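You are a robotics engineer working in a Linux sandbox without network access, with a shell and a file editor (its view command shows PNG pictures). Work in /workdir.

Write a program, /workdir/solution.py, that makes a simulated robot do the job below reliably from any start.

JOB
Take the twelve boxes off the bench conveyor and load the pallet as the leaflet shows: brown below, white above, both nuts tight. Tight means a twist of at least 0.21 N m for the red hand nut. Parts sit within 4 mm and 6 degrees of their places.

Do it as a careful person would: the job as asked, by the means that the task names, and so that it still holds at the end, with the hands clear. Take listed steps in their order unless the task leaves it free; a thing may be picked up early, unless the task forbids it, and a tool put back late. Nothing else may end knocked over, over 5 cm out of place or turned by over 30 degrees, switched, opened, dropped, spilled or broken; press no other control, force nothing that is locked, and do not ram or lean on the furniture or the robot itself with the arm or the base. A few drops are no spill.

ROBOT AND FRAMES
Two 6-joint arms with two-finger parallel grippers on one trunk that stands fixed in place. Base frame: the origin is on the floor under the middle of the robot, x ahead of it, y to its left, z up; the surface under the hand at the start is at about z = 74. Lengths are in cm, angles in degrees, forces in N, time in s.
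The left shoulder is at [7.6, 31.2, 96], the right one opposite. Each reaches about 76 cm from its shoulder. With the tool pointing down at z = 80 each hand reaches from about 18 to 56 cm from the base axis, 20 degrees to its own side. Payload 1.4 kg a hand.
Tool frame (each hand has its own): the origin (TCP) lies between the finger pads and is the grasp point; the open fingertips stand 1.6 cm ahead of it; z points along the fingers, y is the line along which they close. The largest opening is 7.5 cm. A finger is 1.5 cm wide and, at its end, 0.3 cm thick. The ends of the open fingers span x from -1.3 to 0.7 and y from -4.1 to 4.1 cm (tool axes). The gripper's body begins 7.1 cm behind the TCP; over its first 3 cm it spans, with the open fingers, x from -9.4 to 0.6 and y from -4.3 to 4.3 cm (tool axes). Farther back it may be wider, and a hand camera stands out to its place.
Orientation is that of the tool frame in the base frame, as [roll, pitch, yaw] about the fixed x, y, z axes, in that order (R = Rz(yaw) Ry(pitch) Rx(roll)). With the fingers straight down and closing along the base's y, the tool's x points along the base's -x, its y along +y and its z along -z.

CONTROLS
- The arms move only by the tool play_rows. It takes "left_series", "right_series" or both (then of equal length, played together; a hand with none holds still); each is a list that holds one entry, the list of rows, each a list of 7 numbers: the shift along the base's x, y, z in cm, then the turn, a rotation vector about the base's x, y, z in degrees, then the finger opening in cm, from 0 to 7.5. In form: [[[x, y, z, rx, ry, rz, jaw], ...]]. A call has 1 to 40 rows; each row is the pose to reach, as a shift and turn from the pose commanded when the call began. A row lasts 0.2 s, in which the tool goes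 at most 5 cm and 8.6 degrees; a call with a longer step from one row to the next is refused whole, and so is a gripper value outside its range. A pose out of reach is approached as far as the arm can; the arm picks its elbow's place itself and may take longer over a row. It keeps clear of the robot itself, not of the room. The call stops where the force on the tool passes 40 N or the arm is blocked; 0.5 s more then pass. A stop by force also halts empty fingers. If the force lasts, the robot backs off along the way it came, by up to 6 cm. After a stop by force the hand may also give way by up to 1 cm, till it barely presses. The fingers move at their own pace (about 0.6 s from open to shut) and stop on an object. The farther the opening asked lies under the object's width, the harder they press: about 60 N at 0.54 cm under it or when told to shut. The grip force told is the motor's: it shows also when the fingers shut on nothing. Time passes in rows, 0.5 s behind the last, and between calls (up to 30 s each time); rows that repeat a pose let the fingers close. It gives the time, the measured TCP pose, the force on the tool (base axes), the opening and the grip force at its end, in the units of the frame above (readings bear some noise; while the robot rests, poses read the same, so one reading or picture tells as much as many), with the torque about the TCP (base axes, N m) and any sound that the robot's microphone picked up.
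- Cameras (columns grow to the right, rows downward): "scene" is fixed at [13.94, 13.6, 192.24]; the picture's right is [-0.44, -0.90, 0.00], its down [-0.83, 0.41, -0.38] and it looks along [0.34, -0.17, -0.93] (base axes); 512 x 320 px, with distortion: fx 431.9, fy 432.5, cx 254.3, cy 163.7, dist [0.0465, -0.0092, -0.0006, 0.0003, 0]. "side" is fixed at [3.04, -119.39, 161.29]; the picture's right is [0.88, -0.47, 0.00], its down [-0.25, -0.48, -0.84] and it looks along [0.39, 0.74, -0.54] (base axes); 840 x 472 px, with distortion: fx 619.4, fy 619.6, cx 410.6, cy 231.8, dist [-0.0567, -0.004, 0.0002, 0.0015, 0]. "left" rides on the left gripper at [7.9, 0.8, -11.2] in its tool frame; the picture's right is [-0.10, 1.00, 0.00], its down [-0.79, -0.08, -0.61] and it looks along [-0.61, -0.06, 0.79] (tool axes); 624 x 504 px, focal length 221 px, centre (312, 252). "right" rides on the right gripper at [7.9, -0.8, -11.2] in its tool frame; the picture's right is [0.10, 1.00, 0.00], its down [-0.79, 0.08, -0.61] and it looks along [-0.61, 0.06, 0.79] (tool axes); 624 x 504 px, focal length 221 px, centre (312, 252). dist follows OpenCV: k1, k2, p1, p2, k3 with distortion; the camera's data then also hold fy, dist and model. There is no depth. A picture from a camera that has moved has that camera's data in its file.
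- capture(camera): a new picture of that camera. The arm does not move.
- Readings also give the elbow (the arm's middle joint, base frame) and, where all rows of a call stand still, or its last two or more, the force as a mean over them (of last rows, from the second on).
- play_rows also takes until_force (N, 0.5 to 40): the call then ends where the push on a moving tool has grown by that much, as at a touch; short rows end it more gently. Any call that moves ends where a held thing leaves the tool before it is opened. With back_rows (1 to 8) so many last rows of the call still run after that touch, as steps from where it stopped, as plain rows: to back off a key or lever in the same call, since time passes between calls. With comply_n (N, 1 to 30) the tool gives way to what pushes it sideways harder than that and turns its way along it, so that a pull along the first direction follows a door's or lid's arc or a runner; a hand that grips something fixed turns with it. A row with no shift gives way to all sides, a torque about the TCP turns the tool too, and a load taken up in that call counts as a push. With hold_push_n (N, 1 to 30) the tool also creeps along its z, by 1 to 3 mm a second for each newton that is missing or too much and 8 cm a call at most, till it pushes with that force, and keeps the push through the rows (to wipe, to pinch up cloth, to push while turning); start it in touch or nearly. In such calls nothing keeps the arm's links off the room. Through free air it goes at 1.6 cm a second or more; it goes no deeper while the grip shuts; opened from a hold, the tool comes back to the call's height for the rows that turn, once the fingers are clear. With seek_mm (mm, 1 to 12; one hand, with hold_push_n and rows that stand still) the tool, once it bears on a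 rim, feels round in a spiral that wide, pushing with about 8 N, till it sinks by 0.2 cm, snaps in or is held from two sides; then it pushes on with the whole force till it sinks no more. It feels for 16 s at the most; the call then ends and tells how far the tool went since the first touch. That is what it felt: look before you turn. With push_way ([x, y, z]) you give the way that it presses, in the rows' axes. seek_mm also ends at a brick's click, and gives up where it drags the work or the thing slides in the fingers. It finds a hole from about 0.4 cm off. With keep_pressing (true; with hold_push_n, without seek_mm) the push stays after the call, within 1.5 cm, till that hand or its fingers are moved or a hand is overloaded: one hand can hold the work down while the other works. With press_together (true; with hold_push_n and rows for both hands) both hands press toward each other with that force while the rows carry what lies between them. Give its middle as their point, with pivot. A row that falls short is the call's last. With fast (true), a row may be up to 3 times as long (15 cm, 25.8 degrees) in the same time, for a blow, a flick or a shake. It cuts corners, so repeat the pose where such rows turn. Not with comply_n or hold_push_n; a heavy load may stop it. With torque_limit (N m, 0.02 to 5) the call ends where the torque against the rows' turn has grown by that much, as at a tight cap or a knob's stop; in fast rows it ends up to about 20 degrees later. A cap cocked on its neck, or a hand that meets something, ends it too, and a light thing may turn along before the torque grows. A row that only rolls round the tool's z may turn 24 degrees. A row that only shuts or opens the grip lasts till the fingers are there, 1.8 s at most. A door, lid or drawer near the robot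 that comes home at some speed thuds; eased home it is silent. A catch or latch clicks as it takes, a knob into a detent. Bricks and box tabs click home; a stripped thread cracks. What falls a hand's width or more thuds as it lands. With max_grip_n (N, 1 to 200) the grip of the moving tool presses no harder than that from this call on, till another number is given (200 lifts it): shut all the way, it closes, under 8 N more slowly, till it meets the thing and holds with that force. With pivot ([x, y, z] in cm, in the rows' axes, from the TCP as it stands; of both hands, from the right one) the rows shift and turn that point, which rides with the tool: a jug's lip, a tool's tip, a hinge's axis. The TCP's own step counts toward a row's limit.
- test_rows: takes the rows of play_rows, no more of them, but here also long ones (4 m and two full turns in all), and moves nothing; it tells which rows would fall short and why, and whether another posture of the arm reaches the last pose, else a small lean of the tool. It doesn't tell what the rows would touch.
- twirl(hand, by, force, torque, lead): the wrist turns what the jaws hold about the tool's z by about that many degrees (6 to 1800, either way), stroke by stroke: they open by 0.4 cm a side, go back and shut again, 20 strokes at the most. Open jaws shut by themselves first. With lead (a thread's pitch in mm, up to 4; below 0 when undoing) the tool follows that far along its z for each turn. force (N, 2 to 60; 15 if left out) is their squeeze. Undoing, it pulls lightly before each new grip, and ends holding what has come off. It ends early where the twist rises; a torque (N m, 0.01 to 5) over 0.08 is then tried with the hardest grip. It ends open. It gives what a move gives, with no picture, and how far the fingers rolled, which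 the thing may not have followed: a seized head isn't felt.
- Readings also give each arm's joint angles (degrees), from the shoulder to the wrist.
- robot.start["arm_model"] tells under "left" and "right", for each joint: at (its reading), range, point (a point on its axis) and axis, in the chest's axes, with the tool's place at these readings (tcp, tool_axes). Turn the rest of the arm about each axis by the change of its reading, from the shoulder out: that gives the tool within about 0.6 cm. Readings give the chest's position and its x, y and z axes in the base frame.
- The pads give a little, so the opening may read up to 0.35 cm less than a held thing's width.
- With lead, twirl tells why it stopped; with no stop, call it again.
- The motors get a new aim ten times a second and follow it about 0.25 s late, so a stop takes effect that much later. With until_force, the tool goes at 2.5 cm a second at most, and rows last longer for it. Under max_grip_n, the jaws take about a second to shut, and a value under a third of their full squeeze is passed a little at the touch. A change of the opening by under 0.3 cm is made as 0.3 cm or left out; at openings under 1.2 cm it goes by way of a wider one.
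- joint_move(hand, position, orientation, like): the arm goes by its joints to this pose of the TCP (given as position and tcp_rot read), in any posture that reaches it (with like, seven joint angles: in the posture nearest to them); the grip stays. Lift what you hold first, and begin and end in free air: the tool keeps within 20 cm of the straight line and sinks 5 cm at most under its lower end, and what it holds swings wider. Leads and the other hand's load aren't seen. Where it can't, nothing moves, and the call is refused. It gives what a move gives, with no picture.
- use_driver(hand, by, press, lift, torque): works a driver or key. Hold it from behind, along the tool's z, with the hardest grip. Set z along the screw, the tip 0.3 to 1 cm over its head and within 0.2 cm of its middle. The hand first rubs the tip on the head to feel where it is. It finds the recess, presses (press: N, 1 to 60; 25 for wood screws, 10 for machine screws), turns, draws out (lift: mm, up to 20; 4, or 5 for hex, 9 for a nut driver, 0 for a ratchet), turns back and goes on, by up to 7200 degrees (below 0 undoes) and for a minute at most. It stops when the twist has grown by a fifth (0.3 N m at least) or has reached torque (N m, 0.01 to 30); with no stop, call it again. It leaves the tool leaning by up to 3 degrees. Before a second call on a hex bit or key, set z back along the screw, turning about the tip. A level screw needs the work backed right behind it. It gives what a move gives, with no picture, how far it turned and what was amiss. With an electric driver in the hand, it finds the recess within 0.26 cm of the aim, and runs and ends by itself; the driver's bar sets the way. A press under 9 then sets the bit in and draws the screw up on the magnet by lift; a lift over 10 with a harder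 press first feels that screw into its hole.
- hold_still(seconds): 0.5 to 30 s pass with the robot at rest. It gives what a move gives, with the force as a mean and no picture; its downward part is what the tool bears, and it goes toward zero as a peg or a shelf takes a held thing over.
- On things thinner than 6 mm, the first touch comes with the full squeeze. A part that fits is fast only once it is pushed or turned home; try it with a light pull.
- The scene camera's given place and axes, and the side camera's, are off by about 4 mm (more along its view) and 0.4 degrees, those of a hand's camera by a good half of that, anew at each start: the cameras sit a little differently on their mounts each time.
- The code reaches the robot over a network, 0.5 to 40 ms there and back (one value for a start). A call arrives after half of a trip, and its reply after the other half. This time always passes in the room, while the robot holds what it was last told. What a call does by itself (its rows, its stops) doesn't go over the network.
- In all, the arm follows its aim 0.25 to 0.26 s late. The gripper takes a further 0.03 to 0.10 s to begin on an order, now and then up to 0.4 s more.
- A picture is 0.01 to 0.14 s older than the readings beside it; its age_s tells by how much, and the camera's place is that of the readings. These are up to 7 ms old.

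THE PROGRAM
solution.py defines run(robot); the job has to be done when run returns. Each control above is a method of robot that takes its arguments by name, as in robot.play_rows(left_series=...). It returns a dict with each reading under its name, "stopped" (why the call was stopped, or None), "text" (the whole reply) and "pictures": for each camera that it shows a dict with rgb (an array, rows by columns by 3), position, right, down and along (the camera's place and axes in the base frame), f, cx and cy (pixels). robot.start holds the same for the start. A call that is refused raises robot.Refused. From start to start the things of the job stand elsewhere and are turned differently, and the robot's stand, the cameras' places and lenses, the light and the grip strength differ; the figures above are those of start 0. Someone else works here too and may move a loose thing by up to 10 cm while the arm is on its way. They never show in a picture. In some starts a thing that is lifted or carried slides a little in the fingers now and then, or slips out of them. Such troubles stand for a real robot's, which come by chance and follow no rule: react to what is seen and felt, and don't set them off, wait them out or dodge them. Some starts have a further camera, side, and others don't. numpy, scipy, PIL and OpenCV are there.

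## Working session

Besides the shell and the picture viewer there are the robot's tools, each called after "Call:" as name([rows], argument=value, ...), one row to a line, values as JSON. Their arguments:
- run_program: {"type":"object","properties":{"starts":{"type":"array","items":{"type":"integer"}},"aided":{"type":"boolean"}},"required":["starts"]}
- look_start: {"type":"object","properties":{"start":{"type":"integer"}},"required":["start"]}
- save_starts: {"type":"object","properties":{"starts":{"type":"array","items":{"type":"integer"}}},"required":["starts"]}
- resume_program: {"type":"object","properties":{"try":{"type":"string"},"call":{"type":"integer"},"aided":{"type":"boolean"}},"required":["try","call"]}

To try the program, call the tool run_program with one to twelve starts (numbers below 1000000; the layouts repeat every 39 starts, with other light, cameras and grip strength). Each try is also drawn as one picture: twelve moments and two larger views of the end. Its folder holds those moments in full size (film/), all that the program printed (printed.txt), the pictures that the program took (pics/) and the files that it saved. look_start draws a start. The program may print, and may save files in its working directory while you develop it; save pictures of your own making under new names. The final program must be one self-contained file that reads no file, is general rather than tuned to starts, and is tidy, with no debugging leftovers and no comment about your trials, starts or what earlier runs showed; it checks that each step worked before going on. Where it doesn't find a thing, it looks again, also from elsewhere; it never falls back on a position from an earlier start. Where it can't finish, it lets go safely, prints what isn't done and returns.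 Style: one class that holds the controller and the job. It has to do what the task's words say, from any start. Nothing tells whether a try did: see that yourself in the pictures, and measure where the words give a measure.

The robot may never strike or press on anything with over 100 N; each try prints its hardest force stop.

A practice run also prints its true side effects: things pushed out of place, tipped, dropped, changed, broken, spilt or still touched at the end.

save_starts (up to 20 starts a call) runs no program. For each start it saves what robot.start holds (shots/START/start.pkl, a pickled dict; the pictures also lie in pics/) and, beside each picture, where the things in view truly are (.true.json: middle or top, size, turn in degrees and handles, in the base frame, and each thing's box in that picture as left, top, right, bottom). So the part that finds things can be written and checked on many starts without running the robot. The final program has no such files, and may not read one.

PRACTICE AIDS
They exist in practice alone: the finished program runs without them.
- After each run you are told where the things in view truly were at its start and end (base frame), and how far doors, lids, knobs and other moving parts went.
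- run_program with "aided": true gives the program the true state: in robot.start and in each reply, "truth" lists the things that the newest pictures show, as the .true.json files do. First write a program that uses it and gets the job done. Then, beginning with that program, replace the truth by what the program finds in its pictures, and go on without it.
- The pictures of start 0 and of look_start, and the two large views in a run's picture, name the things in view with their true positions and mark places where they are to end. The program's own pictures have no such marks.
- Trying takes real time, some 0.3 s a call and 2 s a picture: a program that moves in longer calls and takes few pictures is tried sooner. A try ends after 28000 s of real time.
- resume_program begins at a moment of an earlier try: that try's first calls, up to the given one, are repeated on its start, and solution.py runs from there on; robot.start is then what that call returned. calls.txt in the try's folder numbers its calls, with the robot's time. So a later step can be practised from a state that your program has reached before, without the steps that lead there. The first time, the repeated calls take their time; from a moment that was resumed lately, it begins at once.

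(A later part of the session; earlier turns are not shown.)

```bash
cd /workdir/src; cat p4_model.py
```

```text
# ------------------------------------------------------------------------------------- controller

BOXES = [f"{colour} box {k}" for colour in ("brown", "white") for k in range(1, 7)]
POSTS, NUTS = [f"post {k}" for k in range(1, 5)], ["nut 1", "nut 2"]
MOVABLE = ["pallet", "plate", "lid"] + NUTS + BOXES + POSTS
# Standard deviations of a pose: shift along, and turn about, the axes of what it rests on.
FOUND = (0.6, 0.6, 0.01, 0.02, 0.02, 4)
SET_DOWN = (0.3, 0.3, 0.1, 1.5, 1.5, 3)
JOSTLED = (0.1, 0.1, 0, 0, 0, 0.4)
IN_GRIP = (0.25, 0.06, 0.25, 0.6, 2.5, 0.6)
SLID = (0.4, 0.06, 0.4, 2.5, 5, 0.5)
STRAYED = (0.8, 0.8, 0.3, 4, 4, 7)
HAULED = (1.2, 1.2, 0, 0, 0, 6)
JOINT_ERRORS = {"offset": (0.5, 0.7, 0.7, 3.5, 3, 3), "sag": (0, 0.5, 0.5, 2, 2, 0), "play": 0}

POOR, FAIR, CLEAR, GOOD = 0.22, 0.35, 0.48, 0.58    # grades of how well a part fits a picture
# Shifts by which a part can be off and still fit fairly, as when a box's tape passes for its edge.
NEAR_MISSES = [(0, 0), (-1, 0), (1, 0), (0, -1.1), (0, 1.1), (0, -2.5), (0, 2.5)]
HOVER = 3.6    # how far above a grip the hand stops to look
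CREEP = 0.08    # how far a part strays outward as the soft arm sets it down
DETOUR = 12    # the cost of an extra move, in the units of strain
PINCH = 0.8    # the fingers' ends hold a part about this far ahead of the TCP
TILTS = np.arange(-56, 41, 8)    # of the tool about its closing line; below 0 the camera is underneath
PITCHES = np.array([0, -7, 7, -14, 14, -20, 20, -26, 26, -32, 32])    # of the tool along its closing line
# The most pitch that a part allows, and how much higher, deeper and wider the fingers stand for each radian of it.
PITCHING = {"brown": (32, 0, 1.1, 3.7), "white": (32, 0, 1.1, 3.7), "post": (20, 1, 0, 2), "nut": (20, 1.7, 0, 1),
            "plate": (32, 1.6, 0, 2.5), "lid": (32, 1.6, 0, 2.5)}
FULL_GRIP = 200
GRIP_FORCE = {"brown": 30, "white": 30, "post": 40, "nut": 40, "plate": FULL_GRIP, "lid": FULL_GRIP, "pallet": 40}
SNUG, TIGHT = 0.17, 0.42    # twist of a nut that meets the lid, and of one that is done: twice what is asked
WRIST_STIFFNESS = 0.145    # N m for each degree that the hand turns less than told
EASY_REACH = 56    # a pallet whose sockets lie farther ahead is drawn up for loading
TRIM_LIMIT = np.array([5, 5, 5, 15, 15, 8])    # how far each soft joint may be aimed past its goal
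# Where each hand's camera looks, as seen from the post rack: the first two to calibrate, all to search.
LOOKOUTS = {"right": [(12, -6, 3), (10, -22, 3), (4, -40, 0), (26, -42, 0), (0, 0, 3)],
            "left": [(10, 10, 6), (8, 22, 8), (26, 28, 8), (14, 44, 3)]}
CUBE_TURNS = pose(Rotation.create_group("O").as_matrix().round())


def kind_of(name):
    return name.split()[0]


def cheapest(moves):
    return min(moves, key=lambda move: move.cost)


def backed(tools, distance):
    """Tool poses drawn upward without a step along the closing line."""
    up = (0, 0, 1) - tools[..., :3, 1] * tools[..., 2, 1, None]
    return pose(p=distance * up / norm(up, axis=-1, keepdims=True)) @ tools


def pitched(tools, angle):
    """Tool poses leant along the closing line, about the fingertips."""
    tips = tools @ shift(z=FINGER[0][0])
    turn = angle * np.cross(tools[..., :3, 1], (0, 0, 1))
    return moved(tips, np.concatenate([0 * turn, turn], -1)) @ shift(z=-FINGER[0][0])


def symmetries(kind):
    """The turns after which a part fills the same place."""
    turns = spin(z=np.arange(0, 360, {"post": 90, "nut": 15}.get(kind, 180)))
    if kind in ("post", "nut"):
        return np.vstack([turns, shift(z=SIZE[kind][2]) @ spin(x=180) @ turns])
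    return turns


class PalletLoader:
    """The model of the bench, the control of the arms, and the job."""

    def __init__(self, robot):
        self.robot = robot
        self.random = np.random.default_rng(0)
        self.parts = []                     # things whose place is known
        self.parent, self.local = {}, {}    # every frame's pose in its parent frame
        self.error = {}                     # joint errors: constant, from gravity, and from play
        self.slot, self.covariance = {}, np.zeros((0, 0))
        self.joints, self.reading, self.opening = {}, {}, {}
        self.stowed = []                    # parts that have been loaded and checked
        self.home = None                    # where the pallet was found
        self.taken_from = None              # where the last part was picked up
        self.taken_at = None                # and the tool's pose there
        self.backdrop = None                # the first scene picture, blank where loose parts stood
        self.balked = []                    # tool poses at which something went wrong
        self.doubtful = []                  # parts that may no longer be where the model has them
        self.misses = Counter()             # how often each part was not recognized where it was expected
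        self.put("trunk", np.eye(4), (2, 2, 0.4, 0.6, 0.6, 1))    # the model takes the bench to be level
        for hand in SIDE:
            self.put(hand + " base", np.eye(4), (4, 4, 2, 0.25, 0.9, 0.25), "trunk")
            self.parent[hand] = hand + " base"
            for source, spread in JOINT_ERRORS.items():
                self.error[hand, source] = np.zeros(6)
                self.doubt((hand, source), spread)
            # Whatever the errors, in mid-workspace the fingertips lie close to where they are read.
            self.joints[hand] = np.array([0, 45, 70, 65, 0, 0])
            self.local[hand] = forward(hand, self.joints[hand])
            rows = solve(twist_basis(self.world(hand)), self.leverage(hand) - self.leverage("trunk"))[:3]
            linked = rows @ self.covariance
            self.covariance -= linked.T @ solve(linked @ rows.T + 0.17 ** 2 * np.eye(3), linked)
        self.take_reply(robot.start, SIDE)
        self.command, self.jaw = dict(self.reading), dict.fromkeys(SIDE, FULL_OPENING)
        self.trim = {hand: np.zeros(6) for hand in SIDE}

    # ---- the model: frames with uncertain poses

    def world(self, name):
        return np.eye(4) if name is None else self.world(self.parent[name]) @ self.local[name]

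    def middle(self, name):
        return (self.world(name) @ shift(z=SIZE[kind_of(name)][2] / 2))[:3, 3]

    def put(self, name, T, spread, parent=None):
        """Take a frame to be at T from now on, fixed to its parent."""
        self.parent[name], self.local[name] = parent, inverse(self.world(parent)) @ T
        self.doubt(name, spread, afresh=True)
        if kind_of(name) in MESHES and name not in self.parts:
            self.parts.append(name)

    def forget(self, name):
        """Take a part to be missing; its last pose is kept as a hint for the search."""
        self.put(name, self.world(name), STRAYED)
        self.parts.remove(name)

    def doubt(self, name, spread, afresh=False):
        """Add to the uncertainty of a frame or of a set of joint errors."""
        if name not in self.slot:
            self.slot[name] = slice(len(self.covariance), len(self.covariance) + 6)
            self.covariance = np.pad(self.covariance, (0, 6))
        slot = self.slot[name]
        if afresh:
            self.covariance[slot] = self.covariance[:, slot] = 0
        axes = np.kron(np.eye(2), self.local.get(name, np.eye(4))[:3, :3])
        self.covariance[slot, slot] += axes.T * np.square(spread) @ axes

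    def leverage(self, name):
        """Motion of a frame about the origin per unit of each of the filter's unknowns."""
        if name is None:
            return np.zeros((6, len(self.covariance)))
        result, T = self.leverage(self.parent[name]), self.world(name)
        if name in SIDE:
            by_joint = twist_basis(pose(p=T[:3, 3])) @ jacobian(name, self.joints[name])
            result[:, self.slot[name, "offset"]] = result[:, self.slot[name, "play"]] = by_joint
            result[:, self.slot[name, "sag"]] = by_joint * gravity_load(name, self.joints[name])
        else:
            result[:, self.slot[name]] = twist_basis(T)
        return result

    def correct(self, change):
        for name, slot in self.slot.items():
            if name in self.error:
                self.error[name] = self.error[name] + change[slot]
            else:
                self.local[name] = self.local[name] @ moved(np.eye(4), change[slot])
        for hand in SIDE:
            self.local[hand] = forward(hand, self.posture(hand))

    def joint_error(self, hand, joints):
        sag = self.error[hand, "sag"] * gravity_load(hand, joints)
        return self.error[hand, "offset"] + self.error[hand, "play"] + sag

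    def posture(self, hand):
        """The true joint angles."""
        return self.joints[hand] + self.joint_error(hand, self.joints[hand])

    def take_reply(self, reply, hands_moved):
        for hand, side in SIDE.items():
            turn = Rotation.from_euler("xyz", reply[hand + "_tcp_rot"], degrees=True)
            self.reading[hand] = pose(turn.as_matrix(), reply[hand + "_position"])
            self.joints[hand] = backward(hand, self.reading[hand])
            if np.isnan(self.joints[hand]).any():
                a = reply[hand + "_joint angles"]
                self.joints[hand] = np.array([-side * a[0], a[1], a[3], a[4], side * (a[5] - 90), -side * a[6]])
            self.opening[hand] = reply[hand + "_opening"]
            if hand in hands_moved:
                slot = self.slot[hand, "play"]
                self.error[hand, "play"] = 0.8 * self.error[hand, "play"]
                self.covariance[slot] *= 0.8
                self.covariance[:, slot] *= 0.8
                self.doubt((hand, "play"), (0.09, 0.05, 0.05, 0.15, 0.15, 0.15))
            self.local[hand] = forward(hand, self.posture(hand))

    def rides_on(self, name, frame):
        return name is not None and (name == frame or self.rides_on(self.parent[name], frame))

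    def load(self, hand):
        """What the hand holds, or None."""
        return next((name for name in self.parts if self.parent[name] == hand), None)

    def solids(self, without=(), extra=()):
        """Blocks to keep clear of, as clearance takes them; extra is a list of (kind, pose)."""
        things = [(kind_of(name), self.world(name)) for name in self.parts
                  if not any(self.rides_on(name, other) for other in without)]
        blocks = []
        for kind, T in things + [("trunk", self.world("trunk"))] + list(extra):
            into = inverse(T).astype(np.float32)
            for x, y, a, b, low, high in SOLIDS[kind]:
                middle, size = np.float32([[x, y, (low + high) / 2], [a, b, high - low]])[..., None]
                blocks.append((into[:3, :3], into[:3, 3:] - middle, size / 2))
        return blocks

    def ground(self, places, without=()):
        """Height of the uppermost broad surface at each place (x, y)."""
        height = np.full(len(places), BENCH_TOP - 1)
        for name in self.parts:
            T, ignored = self.world(name), any(self.rides_on(name, other) for other in (*without, *SIDE))
            if kind_of(name) not in ("leaflet", "nut", "post") and T[2, 2] > 0.98 and not ignored:
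                _, _, a, b, _, top = SOLIDS[kind_of(name)][0]
                local = (places - T[:2, 3]) @ T[:2, :2]
                over = (np.abs(local) < (a / 2, b / 2)).all(1) | (name == "bench")
                height = np.maximum(height, over * (T[2, 3] + top + local @ T[2, :2]))
        return height

    # ---- seeing

    def snap(self, camera):
        """A new picture, undistorted, with a mask of where the robot is not in the way."""
        picture = self.robot.capture(camera=camera)["pictures"][camera]
        focal = np.array([picture["f"], picture.get("fy", picture["f"])])
        centre = np.array([picture["cx"], picture["cy"]]) - 0.5
        rgb = np.asarray(picture["rgb"], np.uint8)
        if np.any(picture.get("dist", 0)):
            matrix = np.vstack([np.c_[np.diag(focal), centre], (0, 0, 1)])
            rgb = cv2.undistort(rgb, matrix, np.array(picture["dist"], float))
        frame = camera + " camera"
        if frame not in self.local:
            u, _, v = np.linalg.svd(np.c_[picture["right"], picture["down"], picture["along"]])
            spread, parent = ((0.2, 0.3), camera) if camera in SIDE else ((0.5, 0.4), "trunk")
            mount = inverse(self.reading.get(camera, np.eye(4))) @ pose(u @ v, picture["position"])
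            self.put(frame, self.world(parent) @ mount, np.repeat(spread, 3), parent)
        if camera in SIDE:
            rgb = rgb[:int(centre[1] + 0.36 * focal[1]) // 2 * 2]    # below this is the gripper's body
        view = Record(frame=frame, eye=self.world(frame), far=camera not in SIDE,
                      rgb=neutralized(rgb), focal=focal, centre=centre)
        view.clear = self.robot_mask(view) == 0
        drawing = self.draw(view)
        ids = drawing.ids[::2, ::2] * view.clear
        if ids.any():    # the exposure varies: make the picture as bright as the model
            view.rgb *= np.median(drawing.colours.sum(1)[ids[ids > 0]] / (view.rgb[ids > 0].sum(1) + 1))
        return view

    def robot_mask(self, view):
        mask = np.zeros(view.rgb.shape[:2], np.uint8)
        for hand in SIDE:
            T, half = self.world(hand), self.opening[hand] / 2
            if self.parent[view.frame] == hand:
                hulls = [[(x, side * y, z) for z, back, t in FINGER for x in (back, 0.78) for y in (half, half + t)]
                         for side in (-1, 1)]
                hulls = [hull[k:k + 8] for hull in hulls for k in range(0, len(hull) - 4, 4)]
                for hull in hulls + [rectangle(-4.3, 0, 10.2, 2 * half + 4.8, -5.9)]:
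                    pixels = project(view, carry(T, np.array(hull))).astype(np.int32)
                    cv2.fillConvexPoly(mask, cv2.convexHull(pixels), 1)
            else:
                middles, radii = self.arm_spheres(hand, self.posture(hand), self.opening[hand])
                depths = carry(inverse(view.eye), middles)[:, 2]
                for pixel, radius, depth in zip(project(view, middles).astype(int).tolist(), radii, depths):
                    if depth > 5:
                        cv2.circle(mask, pixel, int((radius + 0.7) / depth * view.focal[0]), 1, -1)
        return cv2.dilate(mask, np.ones((11, 11)), borderValue=1)

    def draw(self, view):
        view.eye = self.world(view.frame)
        meshes = FAR_MESHES if view.far else MESHES
        shadowed = {name: 0 if name in POSTS else 0.5 for name in map(self.load, SIDE)}    # by the gripper
        return render(view, [(meshes[kind_of(name)], self.world(name), shadowed.get(name, 1)) for name in self.parts])

    def align(self, view):
        """Where a camera's direction is very uncertain, get it roughly right from the picture as a whole."""
        basis = twist_basis(self.world(view.frame))
        rows = solve(basis, self.leverage(view.frame))
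        spread = rows @ self.covariance @ rows.T
        if np.trace(spread[3:, 3:]) > 2 ** 2:
            drawing = self.draw(view)
            edges = edge_points(view, drawing)
            if len(edges.uv) > 100:
                motion = -align_pictures(view, paint(view, drawing, 200), edges, edges.owner >= 0, view.eye,
                                         np.linalg.cholesky(spread), self.random)
                matrix = basis.T @ edges.slope.T @ edges.slope @ basis / (len(edges.uv) * 1.5 ** 2)
                gain = self.covariance @ rows.T @ solve(np.eye(6) + matrix @ spread, matrix)
                self.correct(gain @ motion)
                self.covariance = self.covariance - gain @ rows @ self.covariance

    def track(self, view):
        """Correct the model by a picture. Tells how well each part in view fits, and how many edges speak for it."""
        self.align(view)
        prior, change = self.covariance, np.zeros(len(self.covariance))
        for reach in (12, 5, 3):
            drawing = self.draw(view)
            edges, drawn = edge_points(view, drawing), paint(view, drawing, 10 + 4 * reach)
            count = np.bincount(edges.owner, minlength=len(self.parts))
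            step, covariance, fits, support = -change, prior, {}, Counter()
            view.fit = {}  # DEV
            if count.sum() == 0:
                break
            match_edges(view, drawn, edges, reach)
            for number in sorted(np.flatnonzero(count >= 6), key=lambda k: (self.parts[k] == "conveyor", -count[k])):
                name, own, surfaces = self.parts[number], edges.owner == number, drawing.owner == number
                if name in ("bench", "leaflet"):
                    continue
                basis = twist_basis(self.world(name))
                rows = solve(basis, self.leverage(name) - self.leverage(view.frame))
                looseness = np.repeat((0.15, 0.4) if name == "conveyor" else (0.025, 0.12), 3)
                expected, spread = rows @ step, rows @ covariance @ rows.T + np.diag(looseness ** 2)
                matrix, evidence, agreement = fit_motion(edges.slope[own] @ basis, edges.shifts[own],
                                                         edges.merit[own], expected, spread, reach, self.random)
                telling = ((edges.contrast[own] / 12) ** 2).clip(0.3 * (edges.beyond[own] != number), 1)
                outline = np.average(agreement, weights=telling)
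                if reach > 3 or name == "conveyor":
                    outline *= 1.5
                elif not view.far:
                    outline = weakest_agreement(agreement, edges.normal[own] * telling[:, None] ** 0.5)
                colour = np.average([1, *drawing.likeness[surfaces]], weights=[8, *drawing.area[surfaces]])
                view.fit[name] = (count[number], outline, colour, edges.uv[own], agreement)  # DEV
                support[name] = (agreement - 0.5).sum() * (name != "conveyor")    # its model is rough
                fit = outline * (colour > 0.35 or name in ("rack", "pallet") or self.parent[name] is not None)
                if not 0 < fit < FAIR or count[number] >= 25 or agreement.mean() < 0.1:
                    fits[name] = fit
                if fit > FAIR:
                    gain = covariance @ rows.T @ np.linalg.inv(np.eye(6) + matrix @ spread)
                    step = step + gain @ (evidence - matrix @ expected)
                    covariance = covariance - gain @ matrix @ rows @ covariance
            self.correct(step)
            change += step
        self.covariance = (covariance + covariance.T) / 2
        weight = dict(zip(self.parts, count.clip(0, 300)))
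        load = [name for name in fits if self.rides_on(name, "pallet")]
        around = [name for name in fits if self.parent[name] not in SIDE]
        overall, together = (np.average([GOOD, *map(fits.get, names)], weights=[1, *map(weight.get, names)])
                             for names in (around, load))
        # Little shows of a loaded pallet, so it is judged together with its load.
        return Record(fits=fits | {"pallet": together} if load else fits, support=support, overall=overall)

    def scattered(self, name, region, attitudes=np.eye(4)[None], count=30000):
        """Random poses in which a part would rest in a region, given as (pose, length, width)."""
        frame, length, width = region
        x, y, yaw = self.random.uniform(-0.5, 0.5, (3, count)) * np.c_[[length, width, 360]]
        size = np.array(SIZE.get(kind_of(name), (0, 0, 0)))
        middles = pose(p=carry(frame, vector(x, y, 0))) @ spin(z=yaw) @ self.random.choice(attitudes, count)
        supports = carry(middles, self.random.uniform(-0.4, 0.4, (count, 1, 3)) * size)[:, 0]
        without = [name] if name in self.local else MOVABLE    # at first no part lies on another
        middles[:, 2, 3] = self.ground(supports[:, :2], without) + np.abs(middles[:, 2, :3]) @ size / 2
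        return middles @ shift(z=-size[2] / 2)

    def search_maps(self, view, name, paint_name):
        """What resemblance needs of a picture. Like parts, and what has not changed, hardly count."""
        colour = np.array(PAINTS[paint_name])
        others = [other for other in self.parts if not self.rides_on(other, name) and other not in self.doubtful]
        view.eye = self.world(view.frame)
        drawing = render(view, [(MESHES[kind_of(other)], self.world(other), 1) for other in others])
        twins = [number for number, other in enumerate(others) if kind_of(other) == kind_of(name)]
        fresh = view.clear & ~np.isin(drawing.owner, twins)[drawing.ids[::2, ::2]]
        lit, shaded = (likeness(view.rgb, k * colour, GLARE.get(paint_name, 0)) for k in (1, SHADE))
        if view.far:
            lit *= (view.rgb.sum(2) / colour.sum()).clip(0, 1) ** (2 * (paint_name == "white"))
            if self.backdrop is not None:
                same = norm(cv2.GaussianBlur(view.rgb - self.backdrop, (0, 0), 1.2), axis=2) < 22
                fresh &= cv2.erode(same.astype(np.uint8), np.ones((9, 9))) == 0
        near, slopes = drawing.near[::2, ::2], gradients(view.rgb, 0.8) * view.clear[..., None]
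        return Record(colours=np.where(fresh[..., None], np.dstack([lit, shaded]), 0.2).astype(np.float32),
                      screen=np.where(view.clear, near / (1 + 0.8 * near), 3).astype(np.float32),
                      slopes=[np.ascontiguousarray(layers) for layers in np.dsplit(slopes, 2)])

    def candidates(self, views, name, poses, spread):
        """The few poses that fit a part best to some pictures, found by varying the given ones."""
        faces, size = body(kind_of(name)), np.array(SIZE.get(kind_of(name), (0, 0, 0)))
        middle, core = np.vstack([faces[0][0], faces[1][0]]).mean(0), size.min() / 2 - 0.8
        all_maps = [self.search_maps(view, name, faces[0][1]) for view in views]
        solids, promise = self.solids([name, *self.doubtful]), self.random.uniform(0.4, 1, len(poses))
        for view, maps in zip(views, all_maps):
            lively = cv2.GaussianBlur(norm(np.dstack(maps.slopes), axis=2), (0, 0), 8) ** 0.3
            likely = np.where(view.clear, cv2.blur(maps.colours.max(2), (5, 5)) * lively, 0.15) + 0.02
            promise *= sample(likely, project(view, carry(poses, middle[None])))[:, 0] ** (1 / len(views))
        poses, faces = poses[np.argsort(-promise)[:6000]], faces[:2] if name in NUTS else faces
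        for stride in (2, 1.4, 1, 0.5) * (3 if spread == STRAYED else 1) + (0.25, 0):
            centred = poses @ pose(p=middle)
            scores = np.prod([resemblance(view, faces, poses, maps) for view, maps in zip(views, all_maps)], 0)
            scores = scores ** (1 / len(views)) * (clearance(centred[:, None, :3, 3], core, solids) > 0)
            if spread == STRAYED:    # it must rest on something
                scores *= np.exp(-clearance(carry(poses, hull_points(kind_of(name), 4)), 0, solids) ** 2 / 4)
            # Keep the best of each neighbourhood, so that one spot does not crowd out the others.
            order, marks = np.argsort(-scores), np.c_[centred[:, :3, 3], np.abs(poses[:, :3, :3]) @ size / 2]
            best = order[np.sort(np.unique(marks[order] // 1.5, axis=0, return_index=True)[1])[:20]]
            steps = stride * np.array(spread) * self.random.normal(size=(50, len(best), 6))
            poses = np.vstack([poses[best], *(moved(centred[best], steps) @ pose(p=-middle))])
        self.scores = scores[best[:3]]  # DEV
        apart = norm(marks[best, None] - marks[best], axis=2) > 1
        worthy = scores[best] > max(0.22, 0.75 * scores.max())
        return [poses[k] for k in range(len(best)) if worthy[k] and apart[k, :k].all()][:4]

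    def remembered(self):
        return [part.copy() for part in (self.parts, self.parent, self.local, self.error, self.slot, self.covariance)]

    def recall(self, memory):
        self.parts, self.parent, self.local, self.error, self.slot, self.covariance = [part.copy() for part in memory]

    def judge(self, views, name):
        """Correct the model by some pictures. Tells how well a part fits those that show it, and their support."""
        fits, support = [], 0
        for view in views:
            verdict = self.track(view)
            if view.far and len(views) == 1:    # from afar a nut or a post shows too few edges to judge by
                verdict.fits = dict.fromkeys(NUTS + POSTS, GOOD) | verdict.fits
            if name in verdict.fits:
                fits.append(min(verdict.fits.get(part, 0) for part in [name] + POSTS * (name == "rack")))
            support += verdict.support[name] if self.parent[name] in SIDE else sum(verdict.support.values())
        return Record(fit=np.mean(fits or 0), fits=fits, support=support, memory=self.remembered())

    def enter(self, name, T, spread):
        """Put a part where it is thought to be. With the rack come its posts and the furniture."""
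        stays = name in self.parts and (self.parent[name] in SIDE or norm(difference(self.world(name), T)[:3]) < 1)
        self.put(name, T, spread, self.parent[name] if stays else None)
        if name in BOXES + POSTS and self.parent[name] not in SIDE:
            self.doubt(name, (0, 0, 0.08, 1, 1, 0))    # it may sit on a rail, or lean in a socket
        if name == "rack":
            for fixture, place in FURNITURE.items():
                self.put(fixture, T @ shift(*place), (0.2, 0.2, 0.01, 0.02, 0.02, 0.2), name)
            for post, slot in zip(POSTS, RACK_SLOTS):
                self.put(post, T @ shift(*slot, 0.45), (0.04, 0.04, 0.04, 0.5, 0.5, 2), name)

    def best_fit(self, views, name, trials, margin=0):
        """Enter a part where it fits some pictures best: as it is, or else by one of the trials (pose, spread)."""
        before = self.remembered()
        best = self.judge(views, name) if name in self.parts else Record(fit=0, fits=[], support=-np.inf)
        best.support, best.memory = best.support + margin, before
        for trial in trials:
            self.recall(before)
            self.enter(name, *trial)
            outcome = self.judge(views, name)
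            self.tried = getattr(self, 'tried', [])[-30:] + [(self.world(name), outcome.fits, outcome.support)]  # DEV
            if outcome.fit > FAIR and outcome.support > best.support:
                best = outcome
                if best.fit >= GOOD and views[-1].far:
                    break
        self.recall(best.memory)
        return best

    def trace_pallet(self, view):
        """Where the pallet may have slid to, going by the looks of it together with its load."""
        before, T = self.remembered(), self.world("pallet")
        self.put("pallet", T, FOUND)
        drawing = self.draw(view)
        edges = edge_points(view, drawing)
        loaded = np.array([self.rides_on(name, "pallet") for name in self.parts])[edges.owner]
        self.recall(before)
        if loaded.sum() < 20:
            return T
        drawn, root = paint(view, drawing, 200), np.diag((4, 4, 0, 0, 0, 8))
        return T @ moved(np.eye(4), align_pictures(view, drawn, edges, loaded, T, root, self.random))

    def discover(self, view, names):
        """Search a picture for parts that have not been seen yet, and enter those that it shows."""
        before = self.remembered()
        for name in names:
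            if name == "rack":
                region = shift(40), 70, 140
            else:
                region = (self.world("conveyor"), *BELT_SIZE) if name in BOXES else (self.world("bench"), *BENCH_SIZE)
            poses = self.candidates([view], name, self.scattered(name, region), FOUND)
            self.best_fit([view], name, [(T @ spin(z=180 * (T[0, 0] < 0)), FOUND) for T in poses])
        found = {name: self.world(name) for name in names if name in self.parts}
        self.recall(before)    # the picture is to count only once
        for name, T in found.items():
            height = self.ground(T[None, :2, 3], MOVABLE)[0]
            self.enter(name, shift(*T[:2, 3], height) @ spin(z=heading(T[:3, 0])), FOUND)
        self.track(view)

    def search(self, views, name, last):
        """Search pictures for a part that may have been shifted from its last pose, or lie on a side, or lean."""
        falls, guess = 3 if name in BOXES + POSTS else 1, self.world(name)
        nearby, bench = (pose(p=guess[:3, 3]), 24, 24), (self.world("bench"), *BENCH_SIZE)
        lying = spin(x=[0, 90, 0], y=[0, 0, 90])[:falls]
        leaning = (spin(*self.random.normal(0, 7 * falls, (2, 300, 1))) @ lying).reshape(-1, 4, 4)
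        trials = [(last, FOUND)] + ([(self.trace_pallet(views[0]), FOUND)] if name == "pallet" else [])
        rounds = [(nearby, lying, FOUND), (bench, lying, FOUND)] + [(nearby, leaning, STRAYED)] * (name != "pallet")
        for region, attitudes, spread in rounds:
            for T in self.candidates(views, name, self.scattered(name, region, attitudes), spread):
                T = nearest(T @ symmetries(kind_of(name)), last)
                if all(norm(difference(T, other) / STRAYED) > 1 for other, _ in trials):
                    trials.append((T, spread))
                    if name in BOXES and T[2, 2] < 0.7:    # only tape and label tell its top from its bottom
                        trials.append((T @ shift(z=BOX[2]) @ spin(x=180), spread))
            say('    round', name, len(trials), self.scores)  # DEV
        return self.best_fit(views, name, trials, margin=3 * len(views))
```

```bash
cd /workdir/src; cat p3_vision.py; cat devtail.py x2.py; cat ../w/dryA.txt ../w/dryB.txt
```

```text
# ----------------------------------------------------------------------------------------- vision

# Brightness and two colour differences: edges are compared in these.
OPPONENT = np.array([[0.58, 0.58, 0.58], [1.4, -1.4, 0], [0.8, 0.8, -1.6]], np.float32).T


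def likeness(rgb, colour, glare=0):
    """From 0 to 1: how well pixels pass for a colour, lit or shaded, pale or strong."""
    rgb = rgb - (rgb.min(-1) - np.min(colour, -1)).clip(0, glare)[..., None]
    light, due = (np.sum(c, axis=-1, keepdims=True) + 60 for c in (rgb, colour))
    tint = (np.asarray(colour) + 20) / due - 1 / 3
    off, strength = (rgb + 20) / light - 1 / 3 - tint, norm(tint, axis=-1)
    along = (off * tint).sum(-1) / (strength + 1e-6)
    hue = ((off ** 2).sum(-1) - along ** 2) / (0.04 + 0.08 * strength) ** 2
    shading = np.log(light / due)[..., 0] / np.maximum(0.6, 0.3 + 3 * strength)
    return np.exp(-hue - (along / (0.04 + 0.36 * strength)) ** 4 - shading ** 4)


def neutralized(rgb):
    """The picture without its colour cast."""
    pixels, gain = rgb[::3, ::3].reshape(-1, 3).astype(float), np.ones(3)
    for width in (0.3, 0.2, 0.12):
        grey = pixels[(np.ptp(pixels * gain, axis=1) < width * pixels.max(1)) & (np.abs(pixels.max(1) - 150) < 90)]
        if len(grey) > 200:
            gain = np.median(grey.mean(1, keepdims=True) / grey, axis=0)
    return (rgb * gain).astype(np.float32)


def project(view, points):
    seen = carry(inverse(view.eye), points)
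    return seen[..., :2] / seen[..., 2:].clip(0.5) * view.focal + view.centre


def sample(image, pixels):
    return cv2.remap(image, pixels.astype(np.float32), None, cv2.INTER_LINEAR, borderMode=cv2.BORDER_REPLICATE)


def in_front(corners):
    """The part of a polygon that lies more than 1 cm ahead of the camera."""
    kept = []
    for a, b in zip(corners, np.roll(corners, -1, 0)):
        if a[2] >= 1:
            kept.append(a)
        if (a[2] >= 1) != (b[2] >= 1):
            kept.append(a + (b - a) * (1 - a[2]) / (b[2] - a[2]))
    return np.array(kept)


def render(view, items):
    """Draw (mesh, pose, light) items at twice the picture's resolution, as surface numbers and inverse depths."""
    rows, columns = 2 * np.array(view.rgb.shape[:2])
    focal, centre = (2 * view.focal).astype(np.float32), (2 * view.centre + 0.5).astype(np.float32)
    ids, near = np.zeros((rows, columns), np.int16), np.zeros((rows, columns), np.float32)
    paints, owner, upward, edges = ["void"], [-1], [1.0], [np.zeros((0, 7))]
    for number, (shape, T, light) in enumerate(items):
        T_seen, base = inverse(view.eye) @ T, len(paints)
        points, normals = carry(T_seen, shape.points), shape.normals @ T_seen[:3, :3].T
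        offsets = shape.offsets + normals @ T_seen[:3, 3]
        paints += shape.paints
        owner += [number] * len(shape.paints)
        upward += list(light * shape.facing @ T[2, :3])
        ahead = np.maximum.reduceat(points[:, 2], shape.first[:-1]) > 1
        for face in np.flatnonzero((offsets < -1e-3) & ahead):
            corners = points[shape.first[face]:shape.first[face + 1]]
            if corners[:, 2].min() < 1:
                corners = in_front(corners)
            uv = corners[:, :2] / corners[:, 2:] * focal + centre
            left, top = np.maximum(np.ceil(uv.min(0)), 0).astype(int)
            right, bottom = np.minimum(np.ceil(uv.max(0)), (columns, rows)).astype(int)
            if left >= right or top >= bottom:
                continue
            following = np.arange(1, len(uv) + 1) % len(uv)
            run, drop = (uv[following] - uv).T
            x, y = np.arange(left, right, dtype=np.float32), np.arange(top, bottom, dtype=np.float32)[:, None]
            crossing = (uv[:, 0] + (y - uv[:, 1]) * run / np.where(drop == 0, 1, drop)).astype(np.float32)
            a, b, c = (normals[face] / offsets[face]).astype(np.float32)
            nearness = (x - centre[0]) * a / focal[0] + ((y - centre[1]) * b / focal[1] + c)
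            window = np.s_[top:bottom, left:right]
            shown = (x >= crossing[:, drop > 0].max(1)[:, None]) & (x < crossing[:, drop < 0].min(1)[:, None])
            shown &= nearness > near[window]
            np.copyto(near[window], nearness, where=shown)
            ids[window][shown] = base + shape.surface[face]
            edges.append(np.column_stack([corners, corners[following], [base + shape.surface[face]] * len(uv)]))
    shaded = np.array([PAINTS[p] for p in paints]) * (SHADE + (1 - SHADE) * np.clip(upward, 0, 1))[:, None]
    return Record(ids=ids, near=near, paints=paints, colours=shaded, owner=np.array(owner), edges=np.vstack(edges))


def edge_points(view, drawing, spacing=4):
    """Points along the visible edges of a drawing: pixel, outward normal, place in space and owner."""
    def at(layer, pixels):
        index = np.rint(2 * pixels + 0.5).astype(int).clip(0, np.array(layer.shape[::-1]) - 1)
        return layer[index[:, 1], index[:, 0]]

    edges = drawing.edges
    start, end = (edges[:, k:k + 2] / edges[:, k + 2:k + 3] * view.focal + view.centre for k in (0, 3))
    length = norm(end - start, axis=1)
    count = np.where(length > 1, np.clip(length // spacing, 1, 600), 0).astype(int)
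    i = np.repeat(np.arange(len(edges)), count)
    t = (np.arange(len(i)) - np.repeat(np.cumsum(count) - count, count) + 0.5) / count[i]
    uv = start[i] + (end - start)[i] * t[:, None]
    nearness = (1 - t) / edges[i, 2] + t / edges[i, 5]
    normal = (end - start)[i, ::-1] * (-1, 1) / length[i, None]
    inner, outer = edges[i, 6].astype(int), at(drawing.ids, uv + 0.5 * normal)
    k = np.flatnonzero((at(drawing.ids, uv - 0.5 * normal) == inner) & (outer != inner)
                       & (at(drawing.near, uv + 0.5 * normal) < 1.02 * nearness) & at(view.clear, uv / 2 - 0.25))
    cells = np.c_[uv[k] // (0.75 * spacing), np.minimum(inner, outer)[k], np.maximum(inner, outer)[k]]
    k = k[np.unique(cells, axis=0, return_index=True)[1]]
    seen = np.c_[(uv[k] - view.centre) / view.focal, np.ones(len(k))] / nearness[k, None]
    # Shifts count in pixels, or in coarser steps so near the camera that the model's own faults would show.
    coarse = (view.focal[0] * 0.065 * nearness[k, None]).clip(1)
    # Steps that each point moves along its normal, per unit of a motion about the origin.
    pull = normal[k] * view.focal / seen[:, 2:] / coarse
    pull = np.c_[pull, -(pull * seen[:, :2]).sum(1) / seen[:, 2]] @ view.eye[:3, :3].T
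    places = carry(view.eye, seen)
    return Record(uv=uv[k], normal=normal[k], coarse=coarse, span=np.minimum(length[i[k]], spacing),
                  places=places, slope=np.c_[pull, np.radians(np.cross(places, pull))],
                  owner=drawing.owner[inner[k]], beyond=drawing.owner[outer[k]])


def paint(view, drawing, patch):
    """The drawing as a picture. Each patch of a surface takes the colour seen there, if that is like its own."""
    def mean_colours(labels, presumed):
        labels = labels[::2, ::2][pure]
        area = np.bincount(labels, minlength=len(presumed))
        total = np.stack([np.bincount(labels, channel, len(presumed)) for channel in pixels.T], 1)
        return (total + 4 * presumed) / (area[:, None] + 4), area

    kernel = np.ones((3, 3), np.uint8)
    pure = (cv2.erode(drawing.ids, kernel) == cv2.dilate(drawing.ids, kernel))[::2, ::2] & view.clear
    pixels = view.rgb[pure]
    seen, area = mean_colours(drawing.ids, drawing.colours)
    plain = ~np.isin(drawing.paints, ANY_COLOUR)
    drawing.area = area * plain
    drawing.likeness = likeness(seen, drawing.colours, [GLARE.get(p, 0) for p in drawing.paints])
    trust = np.where(plain, (2 * drawing.likeness).clip(0, 1), 1)[:, None]
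    rows, columns = (np.arange(n, dtype=np.int32) // (2 * patch) for n in drawing.ids.shape)
    labels = (rows[:, None] * (columns[-1] + 1) + columns) * len(seen) + drawing.ids
    used = np.bincount(labels.ravel()) > 0
    labels, surface = np.take(np.cumsum(used) - 1, labels), np.flatnonzero(used) % len(seen)
    colours = trust[surface] * mean_colours(labels, seen[surface])[0] + ((1 - trust) * drawing.colours)[surface]
    picture = np.take(colours.astype(np.float32), labels, 0)
    return cv2.GaussianBlur(cv2.resize(picture, None, fx=0.5, fy=0.5, interpolation=cv2.INTER_AREA), (0, 0), 0.6)


def match_edges(view, drawn, edges, reach):
    """For each edge point, the four best shifts along its normal to a like edge in the picture."""
    def steps(image, half):
        line = edges.uv[:, None] + np.arange(-half - 0.5, half + 1)[:, None] * (edges.normal * edges.coarse)[:, None]
        along = (edges.normal[:, ::-1] * (1, -1) * edges.span[:, None] / 3)[:, None]
        return np.diff(sum(sample(image, line + k * along) for k in (-1, 0, 1)) / 3, axis=1) @ OPPONENT

    taper = np.array([0.35, 0.85, 1, 0.85, 0.35], np.float32)
    wanted = steps(drawn, 2)
    found = np.lib.stride_tricks.sliding_window_view(steps(view.rgb, reach + 3), 5, axis=1)
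    contrast = np.sqrt(np.einsum("nkc,k->n", wanted ** 2, taper))[:, None] + 1e-3
    response = np.einsum("ndck,nkc->nd", found, wanted * taper[:, None]) / contrast
    quality = response / np.sqrt(np.einsum("ndck,k->nd", found ** 2, taper) + 9 + (0.3 * contrast) ** 2)
    before, peak, after = response[:, :-2], response[:, 1:-1], response[:, 2:]
    quality = quality[:, 1:-1] * np.minimum(1, (3 * contrast + 5) / peak.clip(1)) ** 0.5
    quality *= (peak > before) & (peak >= after) & (contrast > 3)
    fraction = ((before - after) / (2 * np.minimum(before - 2 * peak + after, -1e-6))).clip(-0.5, 0.5)
    best = np.argsort(-quality, axis=1)[:, :4]
    edges.contrast = contrast[:, 0]
    edges.shifts = np.take_along_axis(np.arange(-reach, reach + 1) + fraction, best, 1)
    edges.merit = ((np.take_along_axis(quality, best, 1) - 0.45) / 0.45).clip(0, 1) ** 2


def fit_motion(slope, shifts, merit, mean, covariance, reach, random):
    """The motion of one part that best explains its edge matches, given a prior.

    Returns the evidence as an information matrix and vector, and how well each edge point agrees.
    """
    def votes(motions, blur):
        return merit * np.exp(-0.5 * ((shifts - (motions @ slope.T)[..., None]) / blur).astype(np.float32) ** 2)

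    root, motion = np.linalg.cholesky(covariance), mean
    if norm(slope @ root) > 0.8 * len(slope) ** 0.5 and reach > 3:
        # Random search, in steps that move the edges by a few pixels at most.
        _, gain, axes = np.linalg.svd(slope @ root / len(slope) ** 0.5, full_matrices=False)
        trials = np.array([np.zeros(6), -solve(root, mean)])
        for stride, blur in ((reach / 2.5, 2), (reach / 6, 1.4), (reach / 12, 1)):
            strides = random.normal(size=(160, 6)) * np.minimum(stride / reach * 3, stride / (gain + 1e-9))
            trials = np.vstack([trials, trials[np.arange(160) % len(trials)] + strides @ axes])
            support = votes(mean + trials @ root.T, blur).max(2).sum(1)
            trials = trials[np.argsort((trials ** 2).sum(1) / 2 - support)[:8]]
        motion = mean + root @ trials[0]
    for blur in (1.5, 1.5, 1, 1, 0.7, 0.7):
        vote = votes(motion, blur)
        agreement = vote.sum(1) / (vote.sum(1) + 0.25)
        weighted = slope.T * agreement / 0.8 ** 2
        matrix, evidence = weighted @ slope, weighted @ ((vote * shifts).sum(1) / (vote.sum(1) + 1e-9))
        motion = mean + covariance @ solve(np.eye(6) + matrix @ covariance, evidence - matrix @ mean)
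    return matrix, evidence, agreement


def weakest_agreement(agreement, normals):
    """Mean agreement of a part's edges across the direction in which they agree least."""
    agreeing, all_edges = normals.T * agreement @ normals + 0.5 * np.eye(2), normals.T @ normals + np.eye(2)
    return np.linalg.eigvals(solve(all_edges, agreeing)).real.min()


def gradients(image, blur=1.0):
    """Colour gradients along x and y, scaled so that all clear edges count alike."""
    smooth = cv2.GaussianBlur(image, (0, 0), blur) @ OPPONENT
    slopes = np.dstack([cv2.Sobel(smooth, -1, 1, 0, scale=1 / 8), cv2.Sobel(smooth, -1, 0, 1, scale=1 / 8)])
    return slopes / np.sqrt((slopes ** 2).sum(2, keepdims=True) + 36)


def align_pictures(view, drawn, edges, chosen, T, root, random):
    """The motion of a frame T, in its own axes, that best lays chosen edges of a drawing over the picture's.

    root is a square root of the motion's covariance.
    """
    def overlap(motions):
        pixels = project(view, carry(T @ moved(np.eye(4), motions) @ inverse(T), edges.places[k]))
        return sum((sample(s, pixels) * w).sum((1, 2)) for s, w in zip(seen, wanted))

    k, trials = random.permutation(np.flatnonzero(chosen))[:500], np.zeros((1, 6))
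    for blur, stride, count in ((3.5, 1.3, 6000), (3, 0.3, 2000), (2, 0.2, 1500), (1.5, 0.1, 1500)):
        trials = trials[np.arange(count) % len(trials)] + stride * random.normal(size=(count, 6))
        seen = [layers * view.clear[..., None] for layers in np.dsplit(gradients(view.rgb, blur), 2)]
        wanted = [sample(layers, edges.uv[None, k]) for layers in np.dsplit(gradients(drawn, blur), 2)]
        score = np.concatenate([overlap(batch @ root.T) for batch in np.split(trials, count // 500)])
        trials = trials[np.argsort((trials ** 2).sum(1) / 2 - score)[:int(40 * stride)]]
    return root @ trials[0]


def resemblance(view, faces, poses, maps):
    """From 0 to 1 for each pose: how well a solid there fits the picture, by colour and by edges.

    maps tells for each pixel how like the solid it is in light and in shade, its gradients, and the
    inverse depth behind which the solid would be hidden.
    """
    def unless_hidden(values, points):
        return np.where(sample(maps.screen, points[..., :2]) < points[..., 2], values, 0.4)

    shape, eye = mesh(faces), carry(inverse(poses), view.eye[None, :3, 3])[:, 0]
    colour = area = edge = outline = 1e-6
    for (corners, _), normal, offset in zip(faces, shape.normals, shape.offsets):
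        corners, facing, lit = carry(poses, corners), eye @ normal > offset, poses[:, 2:3, :3] @ normal > 0.5
        nearness = 1 / ((corners - view.eye[:3, 3]) @ view.eye[:3, 2]).clip(0.5)
        points = np.dstack([project(view, corners), nearness]).astype(np.float32)
        middle, run = points.mean(1, keepdims=True), np.roll(points, -1, 1) - points
        size = facing * np.abs((points[..., 0] * run[..., 1] - points[..., 1] * run[..., 0]).sum(1))
        inside = np.hstack([middle + share * (points - middle) for share in (0.55, 0.8)])
        alike = np.where(lit, *np.moveaxis(sample(maps.colours, inside[..., :2]), 2, 0))
        colour, area = colour + size * unless_hidden(alike, inside).mean(1), area + size
        rim, run = np.hstack([points + share * run for share in (0.15, 0.5, 0.85)]), np.tile(run[..., :2], (3, 1))
        slope_x, slope_y = (sample(slopes, rim[..., :2]) for slopes in maps.slopes)
        length = norm(run, axis=2) + 1e-6
        across = norm(slope_x * run[..., 1:] - slope_y * run[..., :1], axis=2) / length
        edge, outline = edge + facing * (length * unless_hidden(across, rim)).sum(1), outline + facing * length.sum(1)
    return colour / (area + 1) * edge / (outline + 3)




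import pickle as _pk, time as _time, copy as _copy, traceback as _tb
np.set_printoptions(precision=2, suppress=True, linewidth=200)
import resource as _rs
class _Log:
    f = None
    def append(s, e):
        s.f = s.f or open('log.pkl', 'wb'); _pk.dump(e, s.f); s.f.flush()
class _Txt:
    f = None
    def append(s, e):
        s.f = s.f or open('log.txt', 'w'); s.f.write(e + '\n'); s.f.flush()
LOG, TXT, NOW = _Log(), _Txt(), dict(t=0, n=0, reply=None, back=None, rss=0)
def say(*a): TXT.append(f"{NOW['t']:.0f} #{NOW['n']} " + ' '.join(str(np.round(x, 2)) if isinstance(x, (float, np.ndarray)) else str(x) for x in a))
_print = print
def print(*a): say('PRINT', *a); _print(f"{NOW['t']:.0f}s", *a)
class Spy:
    def __init__(s, robot): s.r, s.start, s.Refused = robot, robot.start, robot.Refused; NOW['reply'] = robot.start; NOW['t'] = robot.start.get('time', 0)
    def __getattr__(s, name):
        def call(**kw):
            rss = _rs.getrusage(0).ru_maxrss // 1024
            if rss > NOW['rss'] + 30: NOW['rss'] = rss; say('RSS', rss)
            r = getattr(s.r, name)(**kw); NOW['n'] += 1
            if name == 'capture':
                st = {k: v for k, v in vars(s.owner).items() if k != 'robot' and not callable(v)}
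                if st['backdrop'] is NOW['back']: del st['backdrop']
                NOW['back'] = s.owner.backdrop
                p = dict(r['pictures'][kw['camera']]); p['rgb'] = cv2.imencode('.png', p['rgb'][:340])[1]
                LOG.append(dict(kind='pic', cam=kw['camera'], pic=p, state=st, truth=r.get('truth'), t=NOW['t'], n=NOW['n']))
            else:
                NOW['t'], NOW['reply'] = r['time'], r
                LOG.append(dict(kind='move', name=name, kw=kw, reply={k: v for k, v in r.items() if k != 'pictures'}, t=NOW['t'], n=NOW['n']))
                extra = [l for l in r['text'].split('\n') if not l.startswith(('time', 'left_', 'right_', 'chest')) and 'joints allow' not in l and 'stops so far' not in l]
                if extra: say('ROBOT', extra)
            return r
        return call
def dev_run(robot, job):
    spy = Spy(robot); L = spy.owner = PalletLoader(spy); t0 = _time.time()
    try: job(L)
    except Exception as e: print(repr(e), [(f.name, f.lineno) for f in _tb.extract_tb(e.__traceback__)][2:])
    _print('wall', round(_time.time() - t0), 'cpu', round(_time.process_time()), 'MB', _rs.getrusage(0).ru_maxrss // 1024)
def run(robot): dev_run(robot, job)
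def job(L):
    L.work(L.steps()); L.snap('scene')
19 n1~R9 n2~R10 HR-10:2 b4R9 b1R5 b5R10 b2~L23 b2R4 w5~L6 b6L22 w3~L12 b3~L43 b3R8 peR5 w5~L20 w3R4 w4R6 w5R8 w1R11 w2L7 w6~L38 w6R3 p2R14 p3R14 p1L4 p4R4 ldR12 n1R6 n2R5 SR14/135/t28 SR7/180/t4 HR8:11 (64s)
7 n2~R11 HR-8:3 b4R22 b5R6 b1L14 b2~L22 b2R6 b6L18 w3~L9 b3~L36 b3R6 peR5 w3~L18 w3R5 w4R4 w5L10 w1R13 w2L6 w6~L43 w6R4 p2R18 p1R14 p3L4 p4R4 ldR12 n1R5 n2R5 SR15/90/t24 SR7/180/t4 HR8:10 (51s)
```

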